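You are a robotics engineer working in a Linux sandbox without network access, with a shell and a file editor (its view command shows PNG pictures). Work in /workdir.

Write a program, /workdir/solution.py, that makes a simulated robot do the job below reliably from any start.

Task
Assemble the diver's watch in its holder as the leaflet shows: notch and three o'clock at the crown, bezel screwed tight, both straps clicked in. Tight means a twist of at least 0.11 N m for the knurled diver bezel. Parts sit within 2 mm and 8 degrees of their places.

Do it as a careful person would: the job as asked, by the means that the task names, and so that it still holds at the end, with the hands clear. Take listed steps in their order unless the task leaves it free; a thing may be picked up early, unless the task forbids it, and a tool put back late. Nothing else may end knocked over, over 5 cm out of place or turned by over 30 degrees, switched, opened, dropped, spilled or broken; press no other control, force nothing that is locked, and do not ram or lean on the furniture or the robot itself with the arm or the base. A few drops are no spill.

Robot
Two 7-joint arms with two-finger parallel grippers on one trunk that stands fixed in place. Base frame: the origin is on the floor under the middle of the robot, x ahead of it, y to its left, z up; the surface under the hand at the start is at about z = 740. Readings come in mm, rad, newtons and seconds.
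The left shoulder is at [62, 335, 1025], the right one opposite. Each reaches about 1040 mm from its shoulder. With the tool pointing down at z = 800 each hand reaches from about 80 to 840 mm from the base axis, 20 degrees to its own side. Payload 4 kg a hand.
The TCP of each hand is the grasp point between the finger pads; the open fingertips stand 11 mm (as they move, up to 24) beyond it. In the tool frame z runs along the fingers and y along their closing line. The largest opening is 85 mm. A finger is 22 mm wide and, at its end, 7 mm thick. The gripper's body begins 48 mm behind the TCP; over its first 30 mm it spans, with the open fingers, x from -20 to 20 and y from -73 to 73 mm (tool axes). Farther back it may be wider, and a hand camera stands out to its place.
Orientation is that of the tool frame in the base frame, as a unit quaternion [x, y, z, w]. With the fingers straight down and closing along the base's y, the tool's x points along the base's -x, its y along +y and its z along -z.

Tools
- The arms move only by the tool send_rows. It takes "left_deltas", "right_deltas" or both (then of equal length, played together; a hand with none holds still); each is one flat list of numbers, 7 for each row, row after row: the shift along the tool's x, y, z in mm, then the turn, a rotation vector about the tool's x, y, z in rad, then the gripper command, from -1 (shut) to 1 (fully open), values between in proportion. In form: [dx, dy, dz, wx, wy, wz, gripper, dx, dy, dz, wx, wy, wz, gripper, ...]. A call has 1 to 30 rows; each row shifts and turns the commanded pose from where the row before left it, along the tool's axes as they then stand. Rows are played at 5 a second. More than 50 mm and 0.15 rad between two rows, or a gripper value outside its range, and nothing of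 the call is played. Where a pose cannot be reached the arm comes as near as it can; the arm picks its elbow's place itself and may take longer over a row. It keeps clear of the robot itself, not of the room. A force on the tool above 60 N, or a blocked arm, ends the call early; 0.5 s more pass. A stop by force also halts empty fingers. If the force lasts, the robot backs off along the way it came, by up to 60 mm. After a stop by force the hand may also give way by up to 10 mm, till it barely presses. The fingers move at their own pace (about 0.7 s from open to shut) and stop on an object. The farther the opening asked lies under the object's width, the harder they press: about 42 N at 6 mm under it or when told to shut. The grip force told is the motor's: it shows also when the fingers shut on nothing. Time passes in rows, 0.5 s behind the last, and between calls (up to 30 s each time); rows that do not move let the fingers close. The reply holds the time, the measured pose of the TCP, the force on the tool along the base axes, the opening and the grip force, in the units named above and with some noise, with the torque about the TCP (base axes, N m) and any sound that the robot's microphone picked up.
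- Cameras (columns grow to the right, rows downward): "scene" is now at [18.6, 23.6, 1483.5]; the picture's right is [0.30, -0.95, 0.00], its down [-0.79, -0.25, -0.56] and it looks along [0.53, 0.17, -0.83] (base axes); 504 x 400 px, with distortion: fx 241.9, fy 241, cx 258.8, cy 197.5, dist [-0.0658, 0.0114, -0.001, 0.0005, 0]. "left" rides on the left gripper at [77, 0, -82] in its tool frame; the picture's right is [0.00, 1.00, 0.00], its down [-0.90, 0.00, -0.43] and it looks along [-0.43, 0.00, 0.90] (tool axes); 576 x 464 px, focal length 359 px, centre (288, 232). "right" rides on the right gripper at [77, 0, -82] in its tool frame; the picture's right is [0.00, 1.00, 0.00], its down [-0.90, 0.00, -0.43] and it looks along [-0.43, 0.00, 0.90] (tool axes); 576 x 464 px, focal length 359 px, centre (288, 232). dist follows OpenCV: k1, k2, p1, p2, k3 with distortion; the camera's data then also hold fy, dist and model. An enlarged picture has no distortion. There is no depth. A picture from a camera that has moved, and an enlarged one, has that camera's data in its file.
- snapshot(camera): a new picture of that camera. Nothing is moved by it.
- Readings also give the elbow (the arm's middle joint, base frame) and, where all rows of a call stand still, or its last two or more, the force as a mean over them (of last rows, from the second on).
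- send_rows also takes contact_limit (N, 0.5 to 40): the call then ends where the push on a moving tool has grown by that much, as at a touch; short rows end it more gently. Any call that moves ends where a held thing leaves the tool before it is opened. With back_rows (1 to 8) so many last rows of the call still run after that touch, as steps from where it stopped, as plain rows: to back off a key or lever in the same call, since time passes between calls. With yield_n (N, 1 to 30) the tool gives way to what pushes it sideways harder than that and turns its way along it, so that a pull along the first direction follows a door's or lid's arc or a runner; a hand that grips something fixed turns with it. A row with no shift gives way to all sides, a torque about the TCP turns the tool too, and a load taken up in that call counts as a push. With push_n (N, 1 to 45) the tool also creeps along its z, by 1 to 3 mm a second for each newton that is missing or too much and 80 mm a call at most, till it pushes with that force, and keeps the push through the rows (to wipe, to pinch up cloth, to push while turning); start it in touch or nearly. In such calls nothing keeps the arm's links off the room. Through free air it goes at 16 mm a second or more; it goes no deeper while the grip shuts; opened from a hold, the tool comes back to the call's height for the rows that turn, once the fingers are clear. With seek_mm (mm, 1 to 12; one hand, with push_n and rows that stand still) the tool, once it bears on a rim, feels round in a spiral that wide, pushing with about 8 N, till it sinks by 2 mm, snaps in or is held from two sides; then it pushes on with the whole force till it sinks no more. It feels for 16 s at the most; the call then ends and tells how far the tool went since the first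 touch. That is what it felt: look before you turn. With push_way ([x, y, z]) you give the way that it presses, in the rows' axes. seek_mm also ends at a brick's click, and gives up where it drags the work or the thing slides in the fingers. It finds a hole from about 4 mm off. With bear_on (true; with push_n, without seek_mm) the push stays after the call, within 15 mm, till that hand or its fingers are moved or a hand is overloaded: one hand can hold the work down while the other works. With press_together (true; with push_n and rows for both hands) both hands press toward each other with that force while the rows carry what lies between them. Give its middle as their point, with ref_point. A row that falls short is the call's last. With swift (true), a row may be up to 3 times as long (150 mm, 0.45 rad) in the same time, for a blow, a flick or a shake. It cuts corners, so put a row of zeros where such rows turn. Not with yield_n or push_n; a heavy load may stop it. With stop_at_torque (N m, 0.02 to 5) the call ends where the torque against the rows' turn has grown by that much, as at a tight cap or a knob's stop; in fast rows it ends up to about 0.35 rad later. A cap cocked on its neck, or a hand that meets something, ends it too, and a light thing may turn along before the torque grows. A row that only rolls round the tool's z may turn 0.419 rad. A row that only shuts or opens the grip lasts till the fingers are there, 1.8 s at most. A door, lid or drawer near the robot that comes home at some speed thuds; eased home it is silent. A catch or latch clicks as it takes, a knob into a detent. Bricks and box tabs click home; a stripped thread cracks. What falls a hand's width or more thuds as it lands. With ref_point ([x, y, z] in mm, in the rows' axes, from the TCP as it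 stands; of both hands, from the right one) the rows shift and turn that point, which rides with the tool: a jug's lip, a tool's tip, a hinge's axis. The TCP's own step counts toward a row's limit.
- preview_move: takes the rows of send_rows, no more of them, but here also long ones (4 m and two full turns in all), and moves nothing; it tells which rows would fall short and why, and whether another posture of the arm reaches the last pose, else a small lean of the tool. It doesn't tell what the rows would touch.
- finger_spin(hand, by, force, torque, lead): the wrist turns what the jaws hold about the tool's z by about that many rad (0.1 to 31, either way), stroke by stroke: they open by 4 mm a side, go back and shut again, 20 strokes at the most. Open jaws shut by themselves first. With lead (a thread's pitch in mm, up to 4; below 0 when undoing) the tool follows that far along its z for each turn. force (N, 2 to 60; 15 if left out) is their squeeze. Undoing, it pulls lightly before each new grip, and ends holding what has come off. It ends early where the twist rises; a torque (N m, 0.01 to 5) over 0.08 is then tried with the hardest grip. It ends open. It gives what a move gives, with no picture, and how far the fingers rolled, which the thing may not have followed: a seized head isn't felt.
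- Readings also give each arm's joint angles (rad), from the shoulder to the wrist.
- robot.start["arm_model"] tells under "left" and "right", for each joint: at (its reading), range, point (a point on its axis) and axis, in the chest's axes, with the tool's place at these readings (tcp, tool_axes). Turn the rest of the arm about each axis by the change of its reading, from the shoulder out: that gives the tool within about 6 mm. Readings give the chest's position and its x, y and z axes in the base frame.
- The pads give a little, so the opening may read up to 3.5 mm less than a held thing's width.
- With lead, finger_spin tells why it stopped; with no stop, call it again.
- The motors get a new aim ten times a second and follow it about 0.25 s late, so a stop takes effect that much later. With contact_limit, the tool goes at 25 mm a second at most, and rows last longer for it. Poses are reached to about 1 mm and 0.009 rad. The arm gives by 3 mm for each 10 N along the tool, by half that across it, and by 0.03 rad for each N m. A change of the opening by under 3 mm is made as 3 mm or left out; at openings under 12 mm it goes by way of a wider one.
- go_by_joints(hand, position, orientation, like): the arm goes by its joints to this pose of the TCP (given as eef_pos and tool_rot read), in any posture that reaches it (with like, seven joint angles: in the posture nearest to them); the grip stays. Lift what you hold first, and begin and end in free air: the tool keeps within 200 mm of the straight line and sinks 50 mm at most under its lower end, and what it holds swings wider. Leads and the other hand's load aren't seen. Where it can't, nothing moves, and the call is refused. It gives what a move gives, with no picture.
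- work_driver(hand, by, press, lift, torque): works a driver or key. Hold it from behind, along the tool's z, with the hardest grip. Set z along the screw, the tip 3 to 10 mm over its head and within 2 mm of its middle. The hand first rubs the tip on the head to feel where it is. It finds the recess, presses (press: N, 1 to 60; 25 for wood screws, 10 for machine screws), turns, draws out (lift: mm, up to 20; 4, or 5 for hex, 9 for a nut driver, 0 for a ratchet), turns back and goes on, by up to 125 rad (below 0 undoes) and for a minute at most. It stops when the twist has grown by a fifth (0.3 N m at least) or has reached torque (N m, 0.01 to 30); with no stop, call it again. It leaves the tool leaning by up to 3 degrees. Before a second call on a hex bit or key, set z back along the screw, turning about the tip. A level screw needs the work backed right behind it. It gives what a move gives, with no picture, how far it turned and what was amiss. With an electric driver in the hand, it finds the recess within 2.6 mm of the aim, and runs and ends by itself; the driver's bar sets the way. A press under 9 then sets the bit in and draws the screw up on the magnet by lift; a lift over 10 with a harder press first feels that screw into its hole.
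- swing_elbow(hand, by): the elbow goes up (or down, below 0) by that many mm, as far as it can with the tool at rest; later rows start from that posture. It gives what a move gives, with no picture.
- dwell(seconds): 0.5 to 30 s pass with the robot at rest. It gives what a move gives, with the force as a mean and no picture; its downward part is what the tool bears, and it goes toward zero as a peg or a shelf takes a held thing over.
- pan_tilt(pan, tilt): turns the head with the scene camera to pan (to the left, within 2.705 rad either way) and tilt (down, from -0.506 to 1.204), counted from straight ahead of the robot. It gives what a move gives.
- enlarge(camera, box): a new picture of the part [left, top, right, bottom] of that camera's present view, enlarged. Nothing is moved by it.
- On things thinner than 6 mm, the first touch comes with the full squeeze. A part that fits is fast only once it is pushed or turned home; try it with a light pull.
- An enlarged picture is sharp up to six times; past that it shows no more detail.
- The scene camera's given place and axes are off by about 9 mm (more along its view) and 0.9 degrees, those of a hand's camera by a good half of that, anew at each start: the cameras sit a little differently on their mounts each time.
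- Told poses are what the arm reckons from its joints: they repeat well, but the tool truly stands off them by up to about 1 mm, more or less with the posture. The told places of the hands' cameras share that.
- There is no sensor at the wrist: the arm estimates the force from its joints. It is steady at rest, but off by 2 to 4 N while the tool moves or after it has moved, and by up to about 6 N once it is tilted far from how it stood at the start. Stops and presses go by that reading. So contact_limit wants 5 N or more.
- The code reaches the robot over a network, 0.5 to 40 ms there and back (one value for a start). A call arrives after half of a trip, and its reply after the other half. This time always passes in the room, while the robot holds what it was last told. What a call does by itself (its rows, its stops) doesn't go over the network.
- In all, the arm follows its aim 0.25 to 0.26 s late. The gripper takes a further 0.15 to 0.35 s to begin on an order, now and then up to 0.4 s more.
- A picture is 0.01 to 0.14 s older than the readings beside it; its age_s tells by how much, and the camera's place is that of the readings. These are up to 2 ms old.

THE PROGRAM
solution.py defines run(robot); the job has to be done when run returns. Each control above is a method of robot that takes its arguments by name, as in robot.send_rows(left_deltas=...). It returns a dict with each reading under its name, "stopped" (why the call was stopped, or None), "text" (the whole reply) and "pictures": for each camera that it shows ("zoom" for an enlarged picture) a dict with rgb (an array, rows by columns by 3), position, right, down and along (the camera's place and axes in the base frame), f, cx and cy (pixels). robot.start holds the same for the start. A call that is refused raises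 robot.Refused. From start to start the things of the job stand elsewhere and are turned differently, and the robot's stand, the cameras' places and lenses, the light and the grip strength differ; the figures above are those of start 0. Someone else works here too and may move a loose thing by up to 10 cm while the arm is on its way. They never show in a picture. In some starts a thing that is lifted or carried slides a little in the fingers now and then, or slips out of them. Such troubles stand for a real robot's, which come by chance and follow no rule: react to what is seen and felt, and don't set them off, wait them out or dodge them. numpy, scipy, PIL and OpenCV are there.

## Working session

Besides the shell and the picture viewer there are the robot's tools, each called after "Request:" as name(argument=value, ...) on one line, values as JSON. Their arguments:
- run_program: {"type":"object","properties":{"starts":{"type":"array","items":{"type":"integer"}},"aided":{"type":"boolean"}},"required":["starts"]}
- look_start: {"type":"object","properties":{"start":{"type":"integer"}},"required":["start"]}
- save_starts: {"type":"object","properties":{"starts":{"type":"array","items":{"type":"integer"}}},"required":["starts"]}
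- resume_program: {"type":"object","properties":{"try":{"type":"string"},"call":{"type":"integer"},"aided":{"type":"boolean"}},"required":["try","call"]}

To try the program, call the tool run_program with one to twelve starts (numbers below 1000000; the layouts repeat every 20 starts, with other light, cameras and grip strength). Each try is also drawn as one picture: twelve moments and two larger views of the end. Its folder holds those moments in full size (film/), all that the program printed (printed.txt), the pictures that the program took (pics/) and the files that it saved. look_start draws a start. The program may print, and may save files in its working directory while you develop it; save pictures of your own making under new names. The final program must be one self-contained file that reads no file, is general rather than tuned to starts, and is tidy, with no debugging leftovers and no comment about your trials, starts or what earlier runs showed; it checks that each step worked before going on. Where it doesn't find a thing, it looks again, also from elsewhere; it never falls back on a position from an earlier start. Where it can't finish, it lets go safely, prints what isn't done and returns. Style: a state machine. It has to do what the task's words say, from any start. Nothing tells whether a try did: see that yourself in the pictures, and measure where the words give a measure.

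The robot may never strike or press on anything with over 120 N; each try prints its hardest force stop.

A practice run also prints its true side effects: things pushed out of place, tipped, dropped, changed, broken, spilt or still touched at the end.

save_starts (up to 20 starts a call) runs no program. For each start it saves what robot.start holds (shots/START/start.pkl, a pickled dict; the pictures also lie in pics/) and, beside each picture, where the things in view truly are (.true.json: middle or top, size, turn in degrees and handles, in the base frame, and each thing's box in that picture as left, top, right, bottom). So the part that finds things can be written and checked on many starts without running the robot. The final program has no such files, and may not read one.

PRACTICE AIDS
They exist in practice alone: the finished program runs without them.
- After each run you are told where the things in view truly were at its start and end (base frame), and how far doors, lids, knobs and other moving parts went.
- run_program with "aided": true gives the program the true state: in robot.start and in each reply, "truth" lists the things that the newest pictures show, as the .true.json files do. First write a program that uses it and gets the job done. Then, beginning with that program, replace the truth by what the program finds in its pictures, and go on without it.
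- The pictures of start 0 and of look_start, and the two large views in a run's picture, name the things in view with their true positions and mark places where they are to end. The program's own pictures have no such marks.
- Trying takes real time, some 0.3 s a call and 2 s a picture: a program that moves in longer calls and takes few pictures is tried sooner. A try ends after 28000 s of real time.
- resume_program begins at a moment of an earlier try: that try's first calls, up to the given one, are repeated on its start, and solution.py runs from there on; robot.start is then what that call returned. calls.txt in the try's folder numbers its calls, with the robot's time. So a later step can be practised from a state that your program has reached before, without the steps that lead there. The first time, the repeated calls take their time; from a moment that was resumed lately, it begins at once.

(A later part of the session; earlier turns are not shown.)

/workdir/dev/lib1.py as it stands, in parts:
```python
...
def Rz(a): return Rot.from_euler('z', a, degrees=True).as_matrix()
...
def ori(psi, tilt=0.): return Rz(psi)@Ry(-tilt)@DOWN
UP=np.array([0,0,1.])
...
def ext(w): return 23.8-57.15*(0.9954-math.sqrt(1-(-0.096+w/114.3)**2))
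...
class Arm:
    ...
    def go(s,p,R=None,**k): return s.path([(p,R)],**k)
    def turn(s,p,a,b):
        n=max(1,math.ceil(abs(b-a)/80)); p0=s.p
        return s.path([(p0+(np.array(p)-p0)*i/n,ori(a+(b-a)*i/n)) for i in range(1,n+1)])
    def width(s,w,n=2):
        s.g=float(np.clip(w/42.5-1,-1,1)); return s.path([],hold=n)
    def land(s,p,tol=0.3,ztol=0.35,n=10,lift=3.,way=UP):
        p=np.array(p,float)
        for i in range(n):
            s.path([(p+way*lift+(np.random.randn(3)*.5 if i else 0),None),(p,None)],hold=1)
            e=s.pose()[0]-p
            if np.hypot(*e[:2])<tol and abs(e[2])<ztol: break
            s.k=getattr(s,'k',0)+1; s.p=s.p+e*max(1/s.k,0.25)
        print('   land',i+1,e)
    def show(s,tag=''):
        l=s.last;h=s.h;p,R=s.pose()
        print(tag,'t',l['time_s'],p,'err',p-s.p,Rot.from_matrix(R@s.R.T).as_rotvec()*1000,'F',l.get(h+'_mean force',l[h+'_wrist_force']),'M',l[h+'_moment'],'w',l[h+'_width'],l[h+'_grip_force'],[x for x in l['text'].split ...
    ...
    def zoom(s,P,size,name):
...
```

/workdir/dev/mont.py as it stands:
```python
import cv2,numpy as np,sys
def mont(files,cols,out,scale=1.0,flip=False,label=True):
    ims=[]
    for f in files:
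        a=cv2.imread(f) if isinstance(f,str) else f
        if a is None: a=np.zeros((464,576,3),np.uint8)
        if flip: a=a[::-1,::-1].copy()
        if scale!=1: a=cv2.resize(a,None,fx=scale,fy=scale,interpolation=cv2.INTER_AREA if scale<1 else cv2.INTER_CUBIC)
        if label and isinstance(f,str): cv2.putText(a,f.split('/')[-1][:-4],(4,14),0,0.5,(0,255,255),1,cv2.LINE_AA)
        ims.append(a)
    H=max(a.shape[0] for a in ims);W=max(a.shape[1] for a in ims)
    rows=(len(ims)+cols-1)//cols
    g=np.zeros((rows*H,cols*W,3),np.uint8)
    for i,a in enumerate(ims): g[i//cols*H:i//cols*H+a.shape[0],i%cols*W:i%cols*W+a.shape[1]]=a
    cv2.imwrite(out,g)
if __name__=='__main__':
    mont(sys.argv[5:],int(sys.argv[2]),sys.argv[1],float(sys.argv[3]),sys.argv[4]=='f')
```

```bash
cd /workdir; R=$(ls -d runs/* | tail -1); cat $R/printed.txt | grep -v -e 'orange' -e 'notched' -e crown -e crystal -e land -e bezel -e 'dial mov'| cut -c1-200;  python3 dev/mont.py pics/a.png 6 0.55 n $R/{short,long}_{1,3,4,5,6,7}.png
```

```text
short at t 384.8 [446.2   85.25 782.1 ] err [-0.13  0.19 -0.13] [-6.14 -1.52  2.92] F [0.3, -0.6, 0.9] M [0.01, -0.14, -0.06] w 32.8 0.1 []
       short diver strap [470.0, 81.0, 762.0] -99.0 0 [759.0, 764.0]
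short grip t 386.9 [446.1   85.25 782.1 ] err [-0.23  0.19 -0.13] [-6.14 -1.52  2.92] F [0.34, -0.52, 1.08] M [0.01, -0.13, -0.06] w 17.7 11.8 []
       short diver strap [471.0, 80.0, 762.0] -100.0 0 [759.0, 764.0]
short lifted t 388.6 [446.8   85.05 812.4 ] err [ 0.47 -0.01  0.17] [-6.14 -1.52  2.92] F [0.1, -0.1, -1.2] M [-0.12, -0.07, -0.09] w 17.7 10.4 []
       short diver strap [471.0, 80.0, 792.0] -100.0 0 [789.0, 795.0]
       steel diver case [520.0, 155.0, 770.0] -93.0 0 [764.0, 775.0]
       short diver strap [590.0, 151.0, 776.0] -94.0 0 [773.0, 779.0]
down t 395.3 [565.1  152.65 794.  ] err [ 0.06  0.01 -0.13] [-2.    0.05  2.37] F [1.11, 0.24, 0.95] M [-0.12, 0.14, -0.1] w 23.7 41.4 []
down t 396.4 [565.   152.75 792.  ] err [-0.04  0.11  0.17] [-2.    0.05  2.37] F [0.9, 0.03, 0.57] M [-0.11, 0.14, -0.11] w 23.7 42.1 []
down t 397.5 [565.2  152.75 790.2 ] err [0.16 0.11 0.67] [-2.    0.05  2.37] F [0.21, -0.07, 1.75] M [-0.12, 0.07, -0.1] w 23.7 41.8 []
down t 398.6 [565.5  152.55 790.1 ] err [ 0.46 -0.09  2.87] [-1.95  2.05  2.37] F [-0.37, 0.24, 6.08] M [-0.08, 0.17, -0.11] w 23.7 42.0 []
down t 399.7 [566.1  152.55 789.7 ] err [ 1.06 -0.09  4.77] [-1.89  4.05  2.37] F [-0.93, 0.68, 9.68] M [-0.09, 0.25, -0.12] w 23.7 41.4 []
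       steel diver case [521.0, 155.0, 770.0] -93.0 1 [764.0, 776.0]
       short diver strap [591.0, 151.0, 770.0] -94.0 0 [767.0, 773.0]
       steel diver case [521.0, 155.0, 770.0] -93.0 0 [764.0, 775.0]
       short diver strap [590.0, 151.0, 769.0] -94.0 1 [766.0, 773.0]
press t 408.7 [557.8  152.85 796.9 ] err [-0.05 -0.17  0.1 ] [-2.    0.05  2.37] F [-0.03, -0.62, 0.2] M [-0.03, -0.06, -0.04] w 0.0 29.4 []
press t 409.8 [557.9  153.05 795.3 ] err [0.05 0.03 0.8 ] [-2.    0.05  2.37] F [-0.81, -0.32, 2.4] M [-0.03, -0.1, -0.04] w 0.0 32.2 []
press t 410.9 [558.2  152.95 795.1 ] err [ 0.35 -0.07  2.9 ] [-2.    0.05  2.37] F [-1.53, 0.05, 6.16] M [-0.01, -0.06, -0.03] w 0.0 32.1 []
press t 412.0 [558.3  152.85 795.  ] err [ 0.45 -0.17  5.1 ] [-1.95  2.05  2.37] F [-2.76, 0.55, 9.81] M [0.01, 0.01, -0.03] w 0.0 32.0 []
press t 413.1 [558.4  152.95 794.9 ] err [ 0.55 -0.07  7.3 ] [-4.    0.1   0.37] F [-3.3, 0.02, 13.08] M [-0.01, 0.04, -0.04] w 0.0 31.6 []
press t 414.2 [558.6  152.65 794.6 ] err [ 0.75 -0.37  9.3 ] [-4.05 -1.89  0.37] F [-3.4, 0.51, 16.27] M [0.0, 0.07, -0.04] w 0.0 31.8 []
press t 415.3 [558.8  152.55 794.2 ] err [ 0.95 -0.47 11.2 ] [-4.05 -1.89  2.37] F [-3.94, 0.97, 19.28] M [0.01, 0.12, -0.03] w 0.0 31.6 []
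press t 416.4 [558.8  152.65 794.  ] err [ 0.95 -0.37 13.3 ] [-4.    0.1   0.37] F [-5.09, 1.5, 23.06] M [0.02, 0.19, -0.02] w 0.0 32.0 []
press t 417.5 [558.8  152.65 793.9 ] err [ 0.95 -0.37 15.5 ] [-4.    0.1   0.37] F [-6.24, 2.0, 26.65] M [0.03, 0.25, -0.04] w 0.0 32.5 []
press t 418.6 [558.8  152.65 793.8 ] err [ 0.95 -0.37 17.7 ] [-4.    0.1   0.37] F [-7.88, 2.64, 31.87] M [0.06, 0.31, -0.04] w 0.0 31.9 []
press t 419.8 [558.8  152.65 793.8 ] err [ 0.95 -0.37 20.  ] [-4.    0.1   0.37] F [-9.05, 3.13, 35.58] M [0.08, 0.36, -0.04] w 0.0 32.0 []
press t 420.9 [558.8  152.65 793.8 ] err [ 0.95 -0.37 22.3 ] [-4.    0.1   0.37] F [-10.2, 3.57, 39.08] M [0.1, 0.4, -0.03] w 0.0 32.1 []
       steel diver case [522.0, 155.0, 773.0] -93.0 9 [762.0, 784.0]
       short diver strap [591.0, 151.0, 769.0] -94.0 1 [766.0, 773.0]
       steel diver case [521.0, 155.0, 770.0] -93.0 0 [764.0, 775.0]
       short diver strap [590.0, 151.0, 769.0] -94.0 1 [766.0, 773.0]
long at t 431.6 [495.6    3.95 782.4 ] err [ 0.04 -0.2   0.17] [-1.99  0.16  0.93] F [0.1, 0.4, -0.1] M [-0.09, -0.06, -0.09] w 32.8 0.1 []
       long diver strap [456.0, 10.0, 761.0] -99.0 0 [759.0, 763.0]
long grip t 433.6 [495.6    3.95 782.4 ] err [ 0.04 -0.2   0.17] [-1.99  0.16  0.93] F [0.19, 0.5, -0.08] M [-0.11, -0.04, -0.09] w 23.7 41.5 []
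       long diver strap [456.0, 10.0, 761.0] -99.0 0 [759.0, 763.0]
long lifted t 435.3 [495.6    3.95 812.2 ] err [ 0.04 -0.2  -0.03] [-1.99  0.16  0.93] F [0.3, 0.1, -0.8] M [-0.06, 0.0, -0.12] w 23.7 41.0 []
       long diver strap [456.0, 10.0, 791.0] -99.0 0 [789.0, 793.0]
       steel diver case [521.0, 155.0, 770.0] -93.0 0 [764.0, 775.0]
       long diver strap [439.0, 159.0, 775.0] -93.0 0 [773.0, 777.0]
down t 441.3 [478.7  156.85 794.3 ] err [-0.26 -0.31  0.17] [ 1.89 -4.05  4.37] F [-0.22, -0.03, 0.29] M [0.03, -0.14, -0.11] w 23.7 41.3 []
down t 442.4 [478.9  156.85 791.8 ] err [-0.06 -0.31 -0.03] [ 1.89 -4.05  4.37] F [0.21, 0.71, 0.38] M [-0.09, -0.02, -0.1] w 23.7 40.9 []
down t 443.5 [479.3  156.65 790.4 ] err [ 0.34 -0.51  0.87] [-0.16 -6.    4.37] F [0.72, -0.09, 2.26] M [0.0, 0.0, -0.1] w 23.7 40.9 []
down t 444.6 [479.5  156.55 790.2 ] err [ 0.54 -0.61  2.97] [-0.16 -6.    4.37] F [-0.54, 0.48, 6.71] M [0.02, -0.06, -0.08] w 23.7 41.1 []
down t 445.7 [479.6  156.55 790.1 ] err [ 0.64 -0.61  5.17] [-0.16 -6.    4.37] F [-1.76, 1.08, 11.01] M [0.01, -0.02, -0.09] w 23.7 41.5 []
       steel diver case [521.0, 155.0, 770.0] -93.0 1 [764.0, 776.0]
       long diver strap [440.0, 158.0, 769.0] -93.0 1 [766.0, 771.0]
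       steel diver case [521.0, 155.0, 770.0] -93.0 0 [764.0, 775.0]
       long diver strap [440.0, 158.0, 769.0] -93.0 1 [766.0, 772.0]
press t 459.1 [485.9  156.55 796.8 ] err [-0.25 -0.23 -0.  ] [ 1.89 -4.05  4.37] F [0.12, -0.52, 0.59] M [0.01, 0.02, -0.02] w 0.0 29.9 []
press t 460.2 [486.4  156.75 795.2 ] err [ 0.25 -0.03  0.7 ] [ 1.89 -4.05  4.37] F [0.08, 0.02, 3.12] M [-0.04, -0.02, 0.0] w 0.0 32.2 []
press t 461.3 [486.6  156.65 795.  ] err [ 0.45 -0.13  2.8 ] [ 1.84 -6.05  4.37] F [-1.04, 0.45, 7.63] M [-0.03, -0.03, 0.0] w 0.0 32.0 []
press t 462.4 [486.8  156.55 794.8 ] err [ 0.65 -0.23  4.9 ] [ 1.79 -8.05  4.37] F [-2.2, 1.07, 11.7] M [-0.03, -0.05, 0.0] w 0.0 32.0 []
press t 463.5 [486.8  156.45 794.7 ] err [ 0.65 -0.33  7.1 ] [  1.74 -10.05   4.37] F [-2.0, 1.93, 15.26] M [-0.03, -0.08, -0.01] w 0.0 31.1 []
press t 464.6 [486.7  156.55 794.7 ] err [ 0.55 -0.23  9.4 ] [-0.26 -9.99  4.37] F [-3.81, 0.83, 19.23] M [-0.07, -0.07, 0.02] w 0.0 31.9 []
press t 465.7 [486.5  156.65 793.6 ] err [ 0.35 -0.13 10.6 ] [ -0.31 -11.99   4.37] F [-4.98, 2.48, 23.83] M [0.0, -0.1, 0.04] w 0.0 32.1 ['heard: snap']
press t 466.8 [486.4  156.65 793.6 ] err [ 0.25 -0.13 12.9 ] [ -0.31 -11.99   4.37] F [-6.54, 3.19, 28.19] M [0.01, -0.11, 0.04] w 0.0 31.6 []
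press t 467.9 [486.4  156.65 793.6 ] err [ 0.25 -0.13 15.2 ] [ -0.37 -13.99   4.37] F [-7.64, 3.7, 32.18] M [0.03, -0.11, 0.04] w 0.0 31.4 []
press t 469.1 [486.4  156.65 793.5 ] err [ 0.25 -0.13 17.4 ] [ -0.42 -15.99   4.37] F [-9.26, 4.47, 38.04] M [0.04, -0.08, 0.04] w 0.0 32.2 []
press t 470.2 [486.4  156.65 793.5 ] err [ 0.25 -0.13 19.7 ] [ -0.42 -15.99   4.37] F [-10.38, 5.02, 42.3] M [0.06, -0.05, 0.03] w 0.0 32.0 []
press t 471.3 [486.4  156.65 793.5 ] err [ 0.25 -0.13 22.  ] [ -0.42 -15.99   4.37] F [-11.46, 5.51, 46.33] M [0.07, -0.02, 0.04] w 0.0 31.8 []
       steel diver case [521.0, 155.0, 770.0] -92.0 0 [764.0, 775.0]
       long diver strap [440.0, 158.0, 768.0] -93.0 0 [766.0, 770.0]
       steel diver case [521.0, 155.0, 770.0] -92.0 0 [764.0, 775.0]
       long diver strap [440.0, 158.0, 768.0] -93.0 0 [766.0, 770.0]
```

View /workdir/pics/a.png

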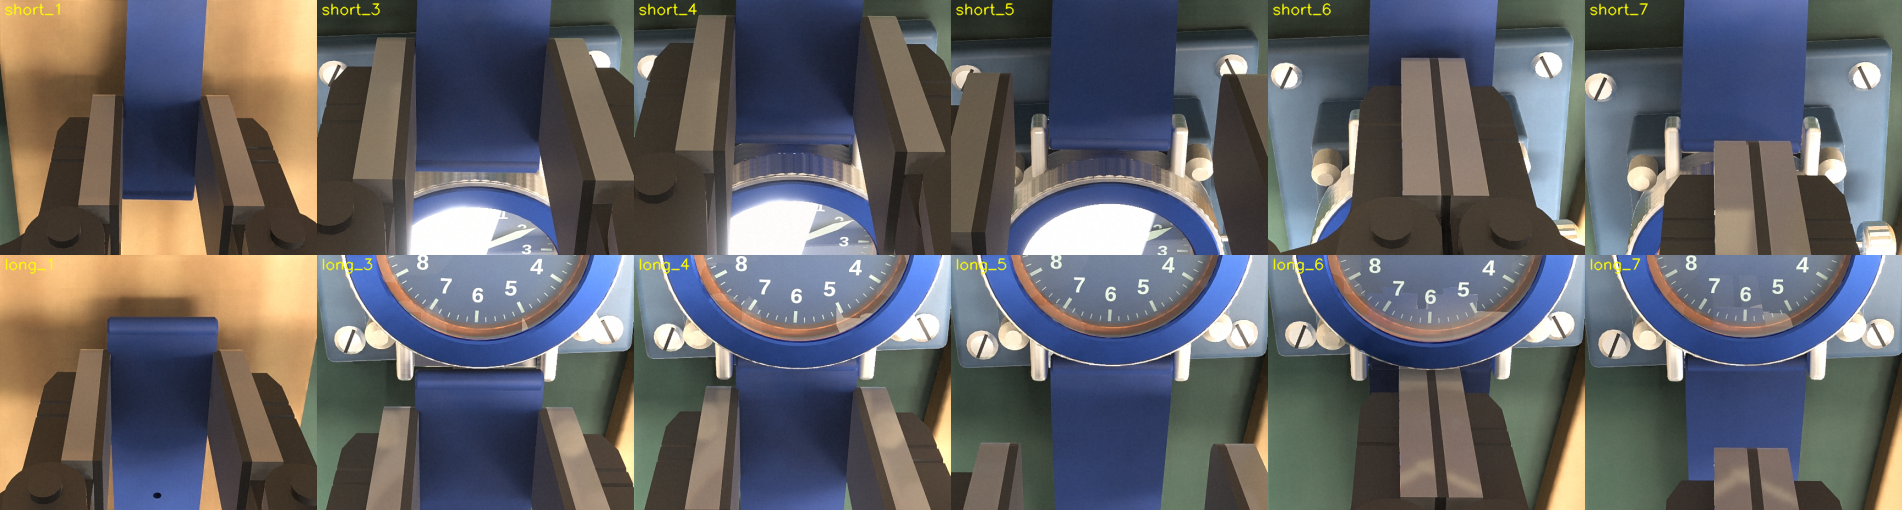

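```bash
cd /workdir/dev; grep -n enlarge ../runs/019_start0/calls.txt | tail -6; cat > e11.py <<'E'
def run(robot):
    a=Arm(robot)
    C=np.array([522.2,154.9,764.1]); yaw=-92.7; U=Rz(yaw)[:,1]; X=Rz(yaw)[:,0]
    a.g=50/42.5-1
    c=C+UP*(7.3+ext(50))
    a.turn(c+UP*25,-183,yaw-180); 
    for s in (1,-1):
        R=Rot.from_rotvec(X*-s*0.035).as_matrix()@ori(yaw-180)
        p=c-UP*ext(50)-R[:,2]*ext(50)
        a.go(p+UP*10,R); a.land(p+UP*3); a.zoom(C+UP*6,75,'p%d_0'%s)
        for i in range(14):
            o=a.go(a.p-UP*2.3,hold=2); a.show('press'); 
            if i==5: a.zoom(C+UP*6,75,'p%d_m'%s)
            if o['left_mean force'][2]>45 or 'snap' in o['text']: break
        a.zoom(C+UP*6,75,'p%d_1'%s)
        a.go(p+UP*10,step=4)
    a.go(c+UP*25,ori(yaw-180)); a.zoom(C+UP*6,85,'done')
    a.width(0,4); k=C+X*(30.3+11)+UP*(2+24)
    a.go(k+X*6+UP*25); a.land(k+X*6)
    for i in range(3):
        a.go(a.p-X*2.3,hold=2); a.show('nudge')
    a.go(k+X*6,step=3); a.go(a.p+UP*25); a.width(60); a.zoom(C+X*15+UP*6,60,'nudged')
E
cat lib1.py e11.py > ../solution.py
```

```text
375:375 435.3 s enlarge
380:380 440.1 s enlarge
386:386 445.7 s enlarge
390:390 449.4 s enlarge
410:410 471.3 s enlarge
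412:412 473.4 s enlarge
```

```bash
cd /workdir; ls; ls dev runs; cat dev/lib1.py; cat dev/e11.py
```

```text
dev
pics
runs
shots
solution.py
start0
dev:
cal0.py
cal_start0_left.npy
e1.py
e10.py
e11.py
e2.py
e3.py
e4.py
e5.py
e6.py
e7.py
e8.py
e9.py
geo.py
lib0.py
lib1.py
meas0.py
meas1.py
mont.py
p2.py
p3.py
plane.py

runs:
002_start1
003_start0
004_start0
005_start0
006_start0
007_start0
008_start0
009_start0
010_start0
011_start0
012_start0
013_start0
014_start0
015_start0
016_start0
017_start0
018_start0
019_start0
import numpy as np, cv2, pickle, math
from scipy.spatial.transform import Rotation as Rot
np.set_printoptions(suppress=True,precision=2,linewidth=200)
DOWN = np.array([[-1.,0,0],[0,1,0],[0,0,-1]])
def Rz(a): return Rot.from_euler('z', a, degrees=True).as_matrix()
def Ry(a): return Rot.from_euler('y', a, degrees=True).as_matrix()
def ori(psi, tilt=0.): return Rz(psi)@Ry(-tilt)@DOWN
UP=np.array([0,0,1.])
CAMP=np.array([76.9,0,-81.5]); CAMA=np.array([-0.431,0,0.903])
def ext(w): return 23.8-57.15*(0.9954-math.sqrt(1-(-0.096+w/114.3)**2))
OFF=np.array([1.4,0.15,0.])
CAL=np.array([-6.552,2.876,6.963,*np.radians([0.017,-0.433,-0.203])])
class Arm:
    def __init__(s,robot,h='left'):
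        s.r=robot; s.h=h; s.last=robot.start; s.sync(); s.g=float(np.clip(s.last[h+'_width']/42.5-1,-1,1))
        q7=s.last[h+'_joint angles'][6]
    def pose(s): return np.array(s.last[s.h+'_eef_pos'])+OFF, Rot.from_quat(s.last[s.h+'_tool_rot']).as_matrix()
    def sync(s): s.p,s.R=s.pose()
    def call(s,name,**k):
        o=getattr(s.r,name)(**k)
        if 'left_eef_pos' in o: s.last=o
        return o
    def path(s,pts,hold=1,step=40.,turn=0.14,**k):
        rows=[]
        for p,R,*st in pts:
            p=np.array(p,float); R=s.R if R is None else R
            rv=Rot.from_matrix(s.R.T@R).as_rotvec()
            n=max(1,math.ceil(max(np.linalg.norm(p-s.p)/(st[0] if st else step),np.linalg.norm(rv)/turn)))
            Rc=s.R
            for i in range(n):
                rows.append([*(Rc.T@(p-s.p)/n),*(rv/n),s.g]); Rc=Rc@Rot.from_rotvec(rv/n).as_matrix()
            s.p,s.R=p,R
        rows+=[[0]*6+[s.g]]*hold
        for i in range(0,len(rows),30):
            o=s.call('send_rows',**{s.h+'_deltas':[float(v) for r in rows[i:i+30] for v in r]},**k)
            if o['stopped']: print('STOP',o['stopped']); s.sync(); break
        return o
    def go(s,p,R=None,**k): return s.path([(p,R)],**k)
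    def turn(s,p,a,b):
        n=max(1,math.ceil(abs(b-a)/80)); p0=s.p
        return s.path([(p0+(np.array(p)-p0)*i/n,ori(a+(b-a)*i/n)) for i in range(1,n+1)])
    def width(s,w,n=2):
        s.g=float(np.clip(w/42.5-1,-1,1)); return s.path([],hold=n)
    def land(s,p,tol=0.3,ztol=0.35,n=10,lift=3.,way=UP):
        p=np.array(p,float)
        for i in range(n):
            s.path([(p+way*lift+(np.random.randn(3)*.5 if i else 0),None),(p,None)],hold=1)
            e=s.pose()[0]-p
            if np.hypot(*e[:2])<tol and abs(e[2])<ztol: break
            s.k=getattr(s,'k',0)+1; s.p=s.p+e*max(1/s.k,0.25)
        print('   land',i+1,e)
    def show(s,tag=''):
        l=s.last;h=s.h;p,R=s.pose()
        print(tag,'t',l['time_s'],p,'err',p-s.p,Rot.from_matrix(R@s.R.T).as_rotvec()*1000,'F',l.get(h+'_mean force',l[h+'_wrist_force']),'M',l[h+'_moment'],'w',l[h+'_width'],l[h+'_grip_force'],[x for x in l['text'].split('\n') if not x.startswith(('left','right','time_s','chest','head pan'))])
    def save(s,name,pic):
        cv2.imwrite(name+'.png',pic['rgb'][...,::-1]); pickle.dump((pic,{k:v for k,v in s.last.items() if k!='pictures'}),open(name+'.pkl','wb'))
    def zoom(s,P,size,name):
        p,R=s.pose(); MT=np.array([[0,-0.903,-0.431],[1,0,0],[0,-0.431,0.903]]); C=R@MT
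        c=p+R@CAMP+C@CAL[:3]; C=C@Rot.from_rotvec(CAL[3:]).as_matrix()
        d=(np.array(P)-c)@C; u=np.array([288,232])+358.8*d[:2]/d[2]; r=max(size/2*358.8/d[2],39); rx=r*576/464
        u=np.clip(u,[rx,r],[576-rx,464-r])
        o=s.call('enlarge',camera=s.h,box=[int(v) for v in (u[0]-rx,u[1]-r,u[0]+rx,u[1]+r)]); s.save(name,o['pictures']['zoom'])
        for t in o.get('truth',[]):
            if np.hypot(*(np.array(t['centre'][:2])-np.array(P[:2])))<70 and 'board' not in t['name']: print('      ',t['name'],t['centre'],t['yaw'],t['tilt'],t['foot_top_z'])
        return o
H=np.array([521.33,154.83,764.3])
def pick(a,name,c,psi,w,tipz,psi0,open_by=8,squeeze=3):
    c=np.array([c[0],c[1],tipz+ext(w)])
    a.g=(w+open_by)/42.5-1
    a.turn(c+UP*40,psi0,psi)
    a.go(c+UP*6,step=15); a.land(c); a.show(name+' at'); a.zoom(c-UP*ext(w),60,name+'_0')
    a.width(w-squeeze,3); a.show(name+' grip'); a.zoom(c-UP*ext(w),60,name+'_1')
    a.go(c+UP*30,step=6); a.show(name+' lifted'); a.zoom(a.p-UP*ext(w),60,name+'_2')
def put(a,name,c,psi,w,tipz,psi0,open_by=6):
    c=np.array([c[0],c[1],tipz+ext(w)])
    a.turn(c+UP*20,psi0,psi); a.show(name+' over'); a.zoom(c-UP*(ext(w)-8),75,name+'_3')
    a.go(c+UP*6,step=5); a.land(c); a.show(name+' down'); a.zoom(c-UP*ext(w),60,name+'_4')
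    a.width(w+open_by,3); a.show(name+' let go'); 
    a.go(c+UP*30,step=6); a.zoom(H+UP*8,60,name+'_5')
def run(robot):
    a=Arm(robot)
    C=np.array([522.2,154.9,764.1]); yaw=-92.7; U=Rz(yaw)[:,1]; X=Rz(yaw)[:,0]
    a.g=50/42.5-1
    c=C+UP*(7.3+ext(50))
    a.turn(c+UP*25,-183,yaw-180); 
    for s in (1,-1):
        R=Rot.from_rotvec(X*-s*0.035).as_matrix()@ori(yaw-180)
        p=c-UP*ext(50)-R[:,2]*ext(50)
        a.go(p+UP*10,R); a.land(p+UP*3); a.zoom(C+UP*6,75,'p%d_0'%s)
        for i in range(14):
            o=a.go(a.p-UP*2.3,hold=2); a.show('press'); 
            if i==5: a.zoom(C+UP*6,75,'p%d_m'%s)
            if o['left_mean force'][2]>45 or 'snap' in o['text']: break
        a.zoom(C+UP*6,75,'p%d_1'%s)
        a.go(p+UP*10,step=4)
    a.go(c+UP*25,ori(yaw-180)); a.zoom(C+UP*6,85,'done')
    a.width(0,4); k=C+X*(30.3+11)+UP*(2+24)
    a.go(k+X*6+UP*25); a.land(k+X*6)
    for i in range(3):
        a.go(a.p-X*2.3,hold=2); a.show('nudge')
    a.go(k+X*6,step=3); a.go(a.p+UP*25); a.width(60); a.zoom(C+X*15+UP*6,60,'nudged')
```

Request:
resume_program(try="019_start0", call=390, aided=true)

```text
start 0: the program ran to its end; ended at 514 s after 60 calls; force stops 0; side effects: none; picture: runs/020_start0/film.png
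truly, at the start (base frame, mm): steel diver case middle [610.0, 238.0, 765.0], turned -101.0 degrees; notched casing ring middle [586.0, 318.0, 761.0], turned -101.0 degrees; blue dial movement middle [518.0, 255.0, 763.0], turned -101.0 degrees; stemmed diver crown middle [607.0, 64.0, 763.0], turned -99.0 degrees; orange dial ring middle [478.0, 338.0, 760.0], turned -101.0 degrees; knurled diver bezel middle [595.0, -12.0, 763.0], turned -99.0 degrees; short diver strap middle [470.0, 81.0, 762.0], turned -99.0 degrees; long diver strap middle [456.0, 10.0, 761.0], turned -99.0 degrees; case parts board middle [530.0, 290.0, 750.0], turned -101.0 degrees; strap parts board middle [507.0, 38.0, 752.0], turned -99.0 degrees; clock battery middle [407.0, -227.0, 761.0], turned -90.0 degrees; blue dial pan middle [570.0, -330.0, 760.0], turned -90.0 degrees; rubber shaft washer middle [407.0, -305.0, 760.0], turned -90.0 degrees; dial rest middle [570.0, -330.0, 746.0], turned -90.0 degrees; leaflet middle [833.0, 199.0, 873.0], turned -95.0 degrees; washer board middle [407.0, -315.0, 750.0], turned -90.0 degrees
truly, at the end (base frame, mm): steel diver case middle [521.0, 155.0, 770.0], turned -93.0 degrees; blue dial movement middle [521.0, 155.0, 769.0], turned -94.0 degrees; stemmed diver crown middle [520.0, 136.0, 768.0], turned -92.0 degrees; orange dial ring middle [521.0, 155.0, 773.0], turned -95.0 degrees; thick diver crystal middle [521.0, 155.0, 775.0], turned -95.0 degrees; knurled diver bezel middle [521.0, 155.0, 775.0], turned -117.0 degrees; short diver strap middle [590.0, 153.0, 769.0], turned -92.0 degrees; long diver strap middle [440.0, 158.0, 768.0], turned -92.0 degrees; strap parts board middle [507.0, 38.0, 752.0], turned -99.0 degrees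; case parts board middle [530.0, 290.0, 750.0], turned -101.0 degrees; brass shaft washer middle [407.0, -360.0, 760.0], turned -90.0 degrees; rubber shaft washer middle [407.0, -305.0, 760.0], turned -90.0 degrees; knurled shaft nut middle [407.0, -415.0, 762.0], turned -90.0 degrees; washer board middle [407.0, -315.0, 750.0], turned -90.0 degrees; clock battery middle [407.0, -227.0, 761.0], turned -90.0 degrees; leaflet middle [833.0, 199.0, 873.0], turned -95.0 degrees
]
press t 488.5 [521.9  154.75 790.1 ] err [ 0.42 -0.18 18.08] [-1.79  9.57  0.38] F [-7.31, 3.07, 34.49] M [0.35, 0.64, -0.15] w 53.6 11.5 []
press t 489.6 [521.7  154.75 790.2 ] err [ 0.22 -0.18 20.48] [-1.76  9.58 -1.  ] F [-7.54, 4.57, 38.79] M [0.32, 0.7, -0.16] w 53.3 13.1 []
press t 490.7 [521.6  154.75 789.9 ] err [ 0.12 -0.18 22.48] [-1.85  6.74  0.39] F [-9.09, 5.57, 44.0] M [0.33, 0.74, -0.15] w 53.6 15.2 []
press t 491.8 [521.9  154.55 789.7 ] err [ 0.42 -0.38 24.58] [-1.76  9.58 -1.  ] F [-10.16, 5.43, 47.96] M [0.35, 0.88, -0.13] w 54.1 16.5 []
       steel diver case [521.0, 155.0, 770.0] -93.0 0 [764.0, 775.0]
       blue dial movement [521.0, 155.0, 769.0] -95.0 0 [766.0, 773.0]
       stemmed diver crown [520.0, 133.0, 768.0] -93.0 9 [762.0, 774.0]
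       orange dial ring [521.0, 155.0, 772.0] -95.0 0 [771.0, 774.0]
       thick diver crystal [521.0, 155.0, 775.0] -95.0 0 [774.0, 777.0]
       knurled diver bezel [521.0, 155.0, 774.0] -117.0 0 [771.0, 778.0]
       short diver strap [590.0, 152.0, 769.0] -92.0 0 [766.0, 773.0]
       steel diver case [521.0, 155.0, 770.0] -93.0 0 [764.0, 775.0]
       blue dial movement [521.0, 155.0, 769.0] -94.0 0 [766.0, 773.0]
       stemmed diver crown [520.0, 133.0, 768.0] -93.0 9 [763.0, 774.0]
       orange dial ring [521.0, 155.0, 773.0] -95.0 0 [772.0, 774.0]
       thick diver crystal [521.0, 155.0, 775.0] -95.0 0 [774.0, 777.0]
       knurled diver bezel [521.0, 155.0, 775.0] -117.0 0 [771.0, 778.0]
       short diver strap [590.0, 153.0, 769.0] -92.0 1 [766.0, 773.0]
   land 7 [ 0.13 -0.1   0.  ]
nudge t 508.1 [520.4  110.05 790.5 ] err [0.32 0.1  0.4 ] [-2.83  0.07 -0.96] F [-0.68, -1.17, 0.71] M [0.13, -0.12, -0.01] w 0.0 30.3 []
nudge t 509.1 [520.2  111.85 790.5 ] err [ 0.01 -0.4   0.4 ] [-2.83  0.07 -0.96] F [-0.25, -0.89, 0.49] M [0.16, -0.03, 0.02] w 0.0 30.3 []
nudge t 510.3 [520.3  114.15 790.4 ] err [ 0.   -0.39  0.3 ] [-2.83  0.07 -0.96] F [-0.81, -1.08, 0.6] M [0.15, -0.13, 0.04] w 0.0 31.9 []
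       steel diver case [521.0, 155.0, 770.0] -93.0 0 [764.0, 775.0]
       blue dial movement [521.0, 155.0, 769.0] -94.0 0 [766.0, 773.0]
       stemmed diver crown [520.0, 136.0, 768.0] -92.0 9 [763.0, 774.0]
       orange dial ring [521.0, 155.0, 773.0] -95.0 0 [772.0, 774.0]
       thick diver crystal [521.0, 155.0, 775.0] -95.0 0 [774.0, 777.0]
       knurled diver bezel [521.0, 155.0, 775.0] -117.0 0 [771.0, 778.0]
       short diver strap [590.0, 153.0, 769.0] -92.0 1 [766.0, 773.0]
```

```bash
cd /workdir; cut -c1-220 runs/020_start0/printed.txt | grep -v '^      ' ; ls runs/020_start0; cd runs/020_start0; python3 ../../dev/mont.py /tmp/m.png 3 1 n p1_0.png p1_m.png p1_1.png p-1_0.png p-1_m.png p-1_1.png done.png nudged.png
```

```text
   land 1 [-0.12  0.18 -0.02]
press t 455.7 [523.   154.65 793.2 ] err [ 0.08 -0.22  0.48] [-2.22  0.43  0.46] F [0.4, -0.72, 1.42] M [0.08, 0.04, -0.01] w 50.4 0.1 []
press t 456.9 [523.6  154.45 792.7 ] err [ 0.68 -0.42  2.28] [-3.69 -0.97 -0.89] F [0.23, -0.7, 4.42] M [0.09, 0.03, -0.02] w 50.4 0.6 []
press t 457.9 [524.9  154.05 791.8 ] err [ 1.98 -0.82  3.68] [-3.83 -6.62 -0.9 ] F [-0.05, -0.47, 6.7] M [0.1, -0.12, -0.04] w 50.7 1.6 []
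press t 459.1 [524.8  153.95 791.4 ] err [ 1.88 -0.92  5.58] [-3.87 -9.43  0.48] F [0.21, -0.68, 9.38] M [0.11, -0.15, -0.03] w 51.2 2.6 []
press t 460.2 [524.9  154.05 791.1 ] err [ 1.98 -0.82  7.58] [ -2.49 -10.88   0.46] F [-0.69, -0.19, 12.98] M [0.14, -0.07, -0.02] w 51.5 4.1 []
press t 461.3 [525.1  154.05 790.9 ] err [ 2.18 -0.82  9.68] [-2.42 -8.05  0.46] F [-1.49, 0.31, 16.62] M [0.15, 0.01, -0.02] w 52.0 5.9 []
press t 462.4 [525.7  154.15 790.7 ] err [ 2.78 -0.72 11.78] [-1.   -6.69 -0.95] F [-2.96, 1.1, 22.13] M [0.15, 0.13, -0.04] w 52.8 8.2 []
press t 463.5 [525.9  154.05 790.5 ] err [ 2.98 -0.82 13.88] [-2.38 -5.24 -0.92] F [-4.03, 1.64, 25.99] M [0.19, 0.23, -0.04] w 53.3 9.6 []
press t 465.1 [526.2  154.05 790.3 ] err [ 3.28 -0.82 15.98] [-3.64 -0.97  1.93] F [-3.96, 2.43, 29.79] M [0.2, 0.29, -0.04] w 53.6 11.5 []
press t 466.2 [526.4  154.05 790.  ] err [ 3.48 -0.82 17.98] [-3.64 -0.97  1.93] F [-4.22, 2.91, 33.33] M [0.22, 0.38, -0.04] w 54.1 12.6 []
press t 467.3 [526.6  154.05 789.8 ] err [ 3.68 -0.82 20.08] [-5.02  0.48  1.96] F [-4.47, 2.27, 36.7] M [0.22, 0.48, -0.03] w 54.3 13.6 []
press t 468.4 [526.5  154.15 788.9 ] err [ 3.58 -0.72 21.48] [-3.74 -3.78  0.49] F [-5.82, 3.11, 39.47] M [0.24, 0.33, -0.08] w 55.6 18.9 ['heard: snap']
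   land 5 [ 0.12  0.22 -0.22]
press t 478.5 [521.4  155.05 792.8 ] err [-0.08  0.12  0.08] [-3.32  5.38  1.81] F [0.79, -1.24, 0.26] M [0.24, 0.08, -0.18] w 50.4 0.1 []
press t 479.6 [521.9  154.85 791.6 ] err [ 0.42 -0.08  1.18] [-3.32  5.38  1.81] F [0.22, -1.17, 2.22] M [0.21, 0.1, -0.17] w 50.7 0.5 []
press t 480.7 [522.1  154.75 791.3 ] err [ 0.62 -0.18  3.18] [-0.47  5.29  0.41] F [-0.39, -0.88, 6.26] M [0.26, 0.16, -0.15] w 50.7 1.5 []
press t 481.9 [522.   154.75 791.1 ] err [ 0.52 -0.18  5.28] [-1.85  6.74  0.39] F [-1.16, -0.1, 10.13] M [0.28, 0.24, -0.16] w 51.2 2.3 []
press t 482.9 [522.   154.85 791.1 ] err [ 0.52 -0.08  7.58] [-1.85  6.74  0.39] F [-2.43, 0.24, 13.87] M [0.28, 0.31, -0.16] w 51.5 3.5 []
press t 484.1 [521.9  154.85 790.8 ] err [ 0.42 -0.08  9.58] [-1.85  6.74  0.39] F [-4.0, 1.02, 19.44] M [0.31, 0.37, -0.15] w 52.0 5.4 []
press t 485.2 [521.6  154.85 790.6 ] err [ 0.12 -0.08 11.68] [-0.47  5.29  0.41] F [-4.35, 1.92, 23.34] M [0.33, 0.37, -0.17] w 52.5 6.3 []
press t 486.3 [521.8  154.75 790.4 ] err [ 0.32 -0.18 13.78] [-1.76  9.58 -1.  ] F [-5.66, 2.0, 27.09] M [0.34, 0.48, -0.15] w 52.8 8.4 []
press t 487.4 [521.6  154.75 790.2 ] err [ 0.12 -0.18 15.88] [-1.83  6.76 -0.99] F [-6.08, 3.01, 30.86] M [0.35, 0.51, -0.17] w 53.3 10.4 []
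press t 488.5 [521.9  154.75 790.1 ] err [ 0.42 -0.18 18.08] [-1.79  9.57  0.38] F [-7.31, 3.07, 34.49] M [0.35, 0.64, -0.15] w 53.6 11.5 []
press t 489.6 [521.7  154.75 790.2 ] err [ 0.22 -0.18 20.48] [-1.76  9.58 -1.  ] F [-7.54, 4.57, 38.79] M [0.32, 0.7, -0.16] w 53.3 13.1 []
press t 490.7 [521.6  154.75 789.9 ] err [ 0.12 -0.18 22.48] [-1.85  6.74  0.39] F [-9.09, 5.57, 44.0] M [0.33, 0.74, -0.15] w 53.6 15.2 []
press t 491.8 [521.9  154.55 789.7 ] err [ 0.42 -0.38 24.58] [-1.76  9.58 -1.  ] F [-10.16, 5.43, 47.96] M [0.35, 0.88, -0.13] w 54.1 16.5 []
   land 7 [ 0.13 -0.1   0.  ]
nudge t 508.1 [520.4  110.05 790.5 ] err [0.32 0.1  0.4 ] [-2.83  0.07 -0.96] F [-0.68, -1.17, 0.71] M [0.13, -0.12, -0.01] w 0.0 30.3 []
nudge t 509.1 [520.2  111.85 790.5 ] err [ 0.01 -0.4   0.4 ] [-2.83  0.07 -0.96] F [-0.25, -0.89, 0.49] M [0.16, -0.03, 0.02] w 0.0 30.3 []
nudge t 510.3 [520.3  114.15 790.4 ] err [ 0.   -0.39  0.3 ] [-2.83  0.07 -0.96] F [-0.81, -1.08, 0.6] M [0.15, -0.13, 0.04] w 0.0 31.9 []
calls.txt
done.pkl
done.png
film
film.png
nudged.pkl
nudged.png
p-1_0.pkl
p-1_0.png
p-1_1.pkl
p-1_1.png
p-1_m.pkl
p-1_m.png
p1_0.pkl
p1_0.png
p1_1.pkl
p1_1.png
p1_m.pkl
p1_m.png
pics
printed.txt
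solution.py
```

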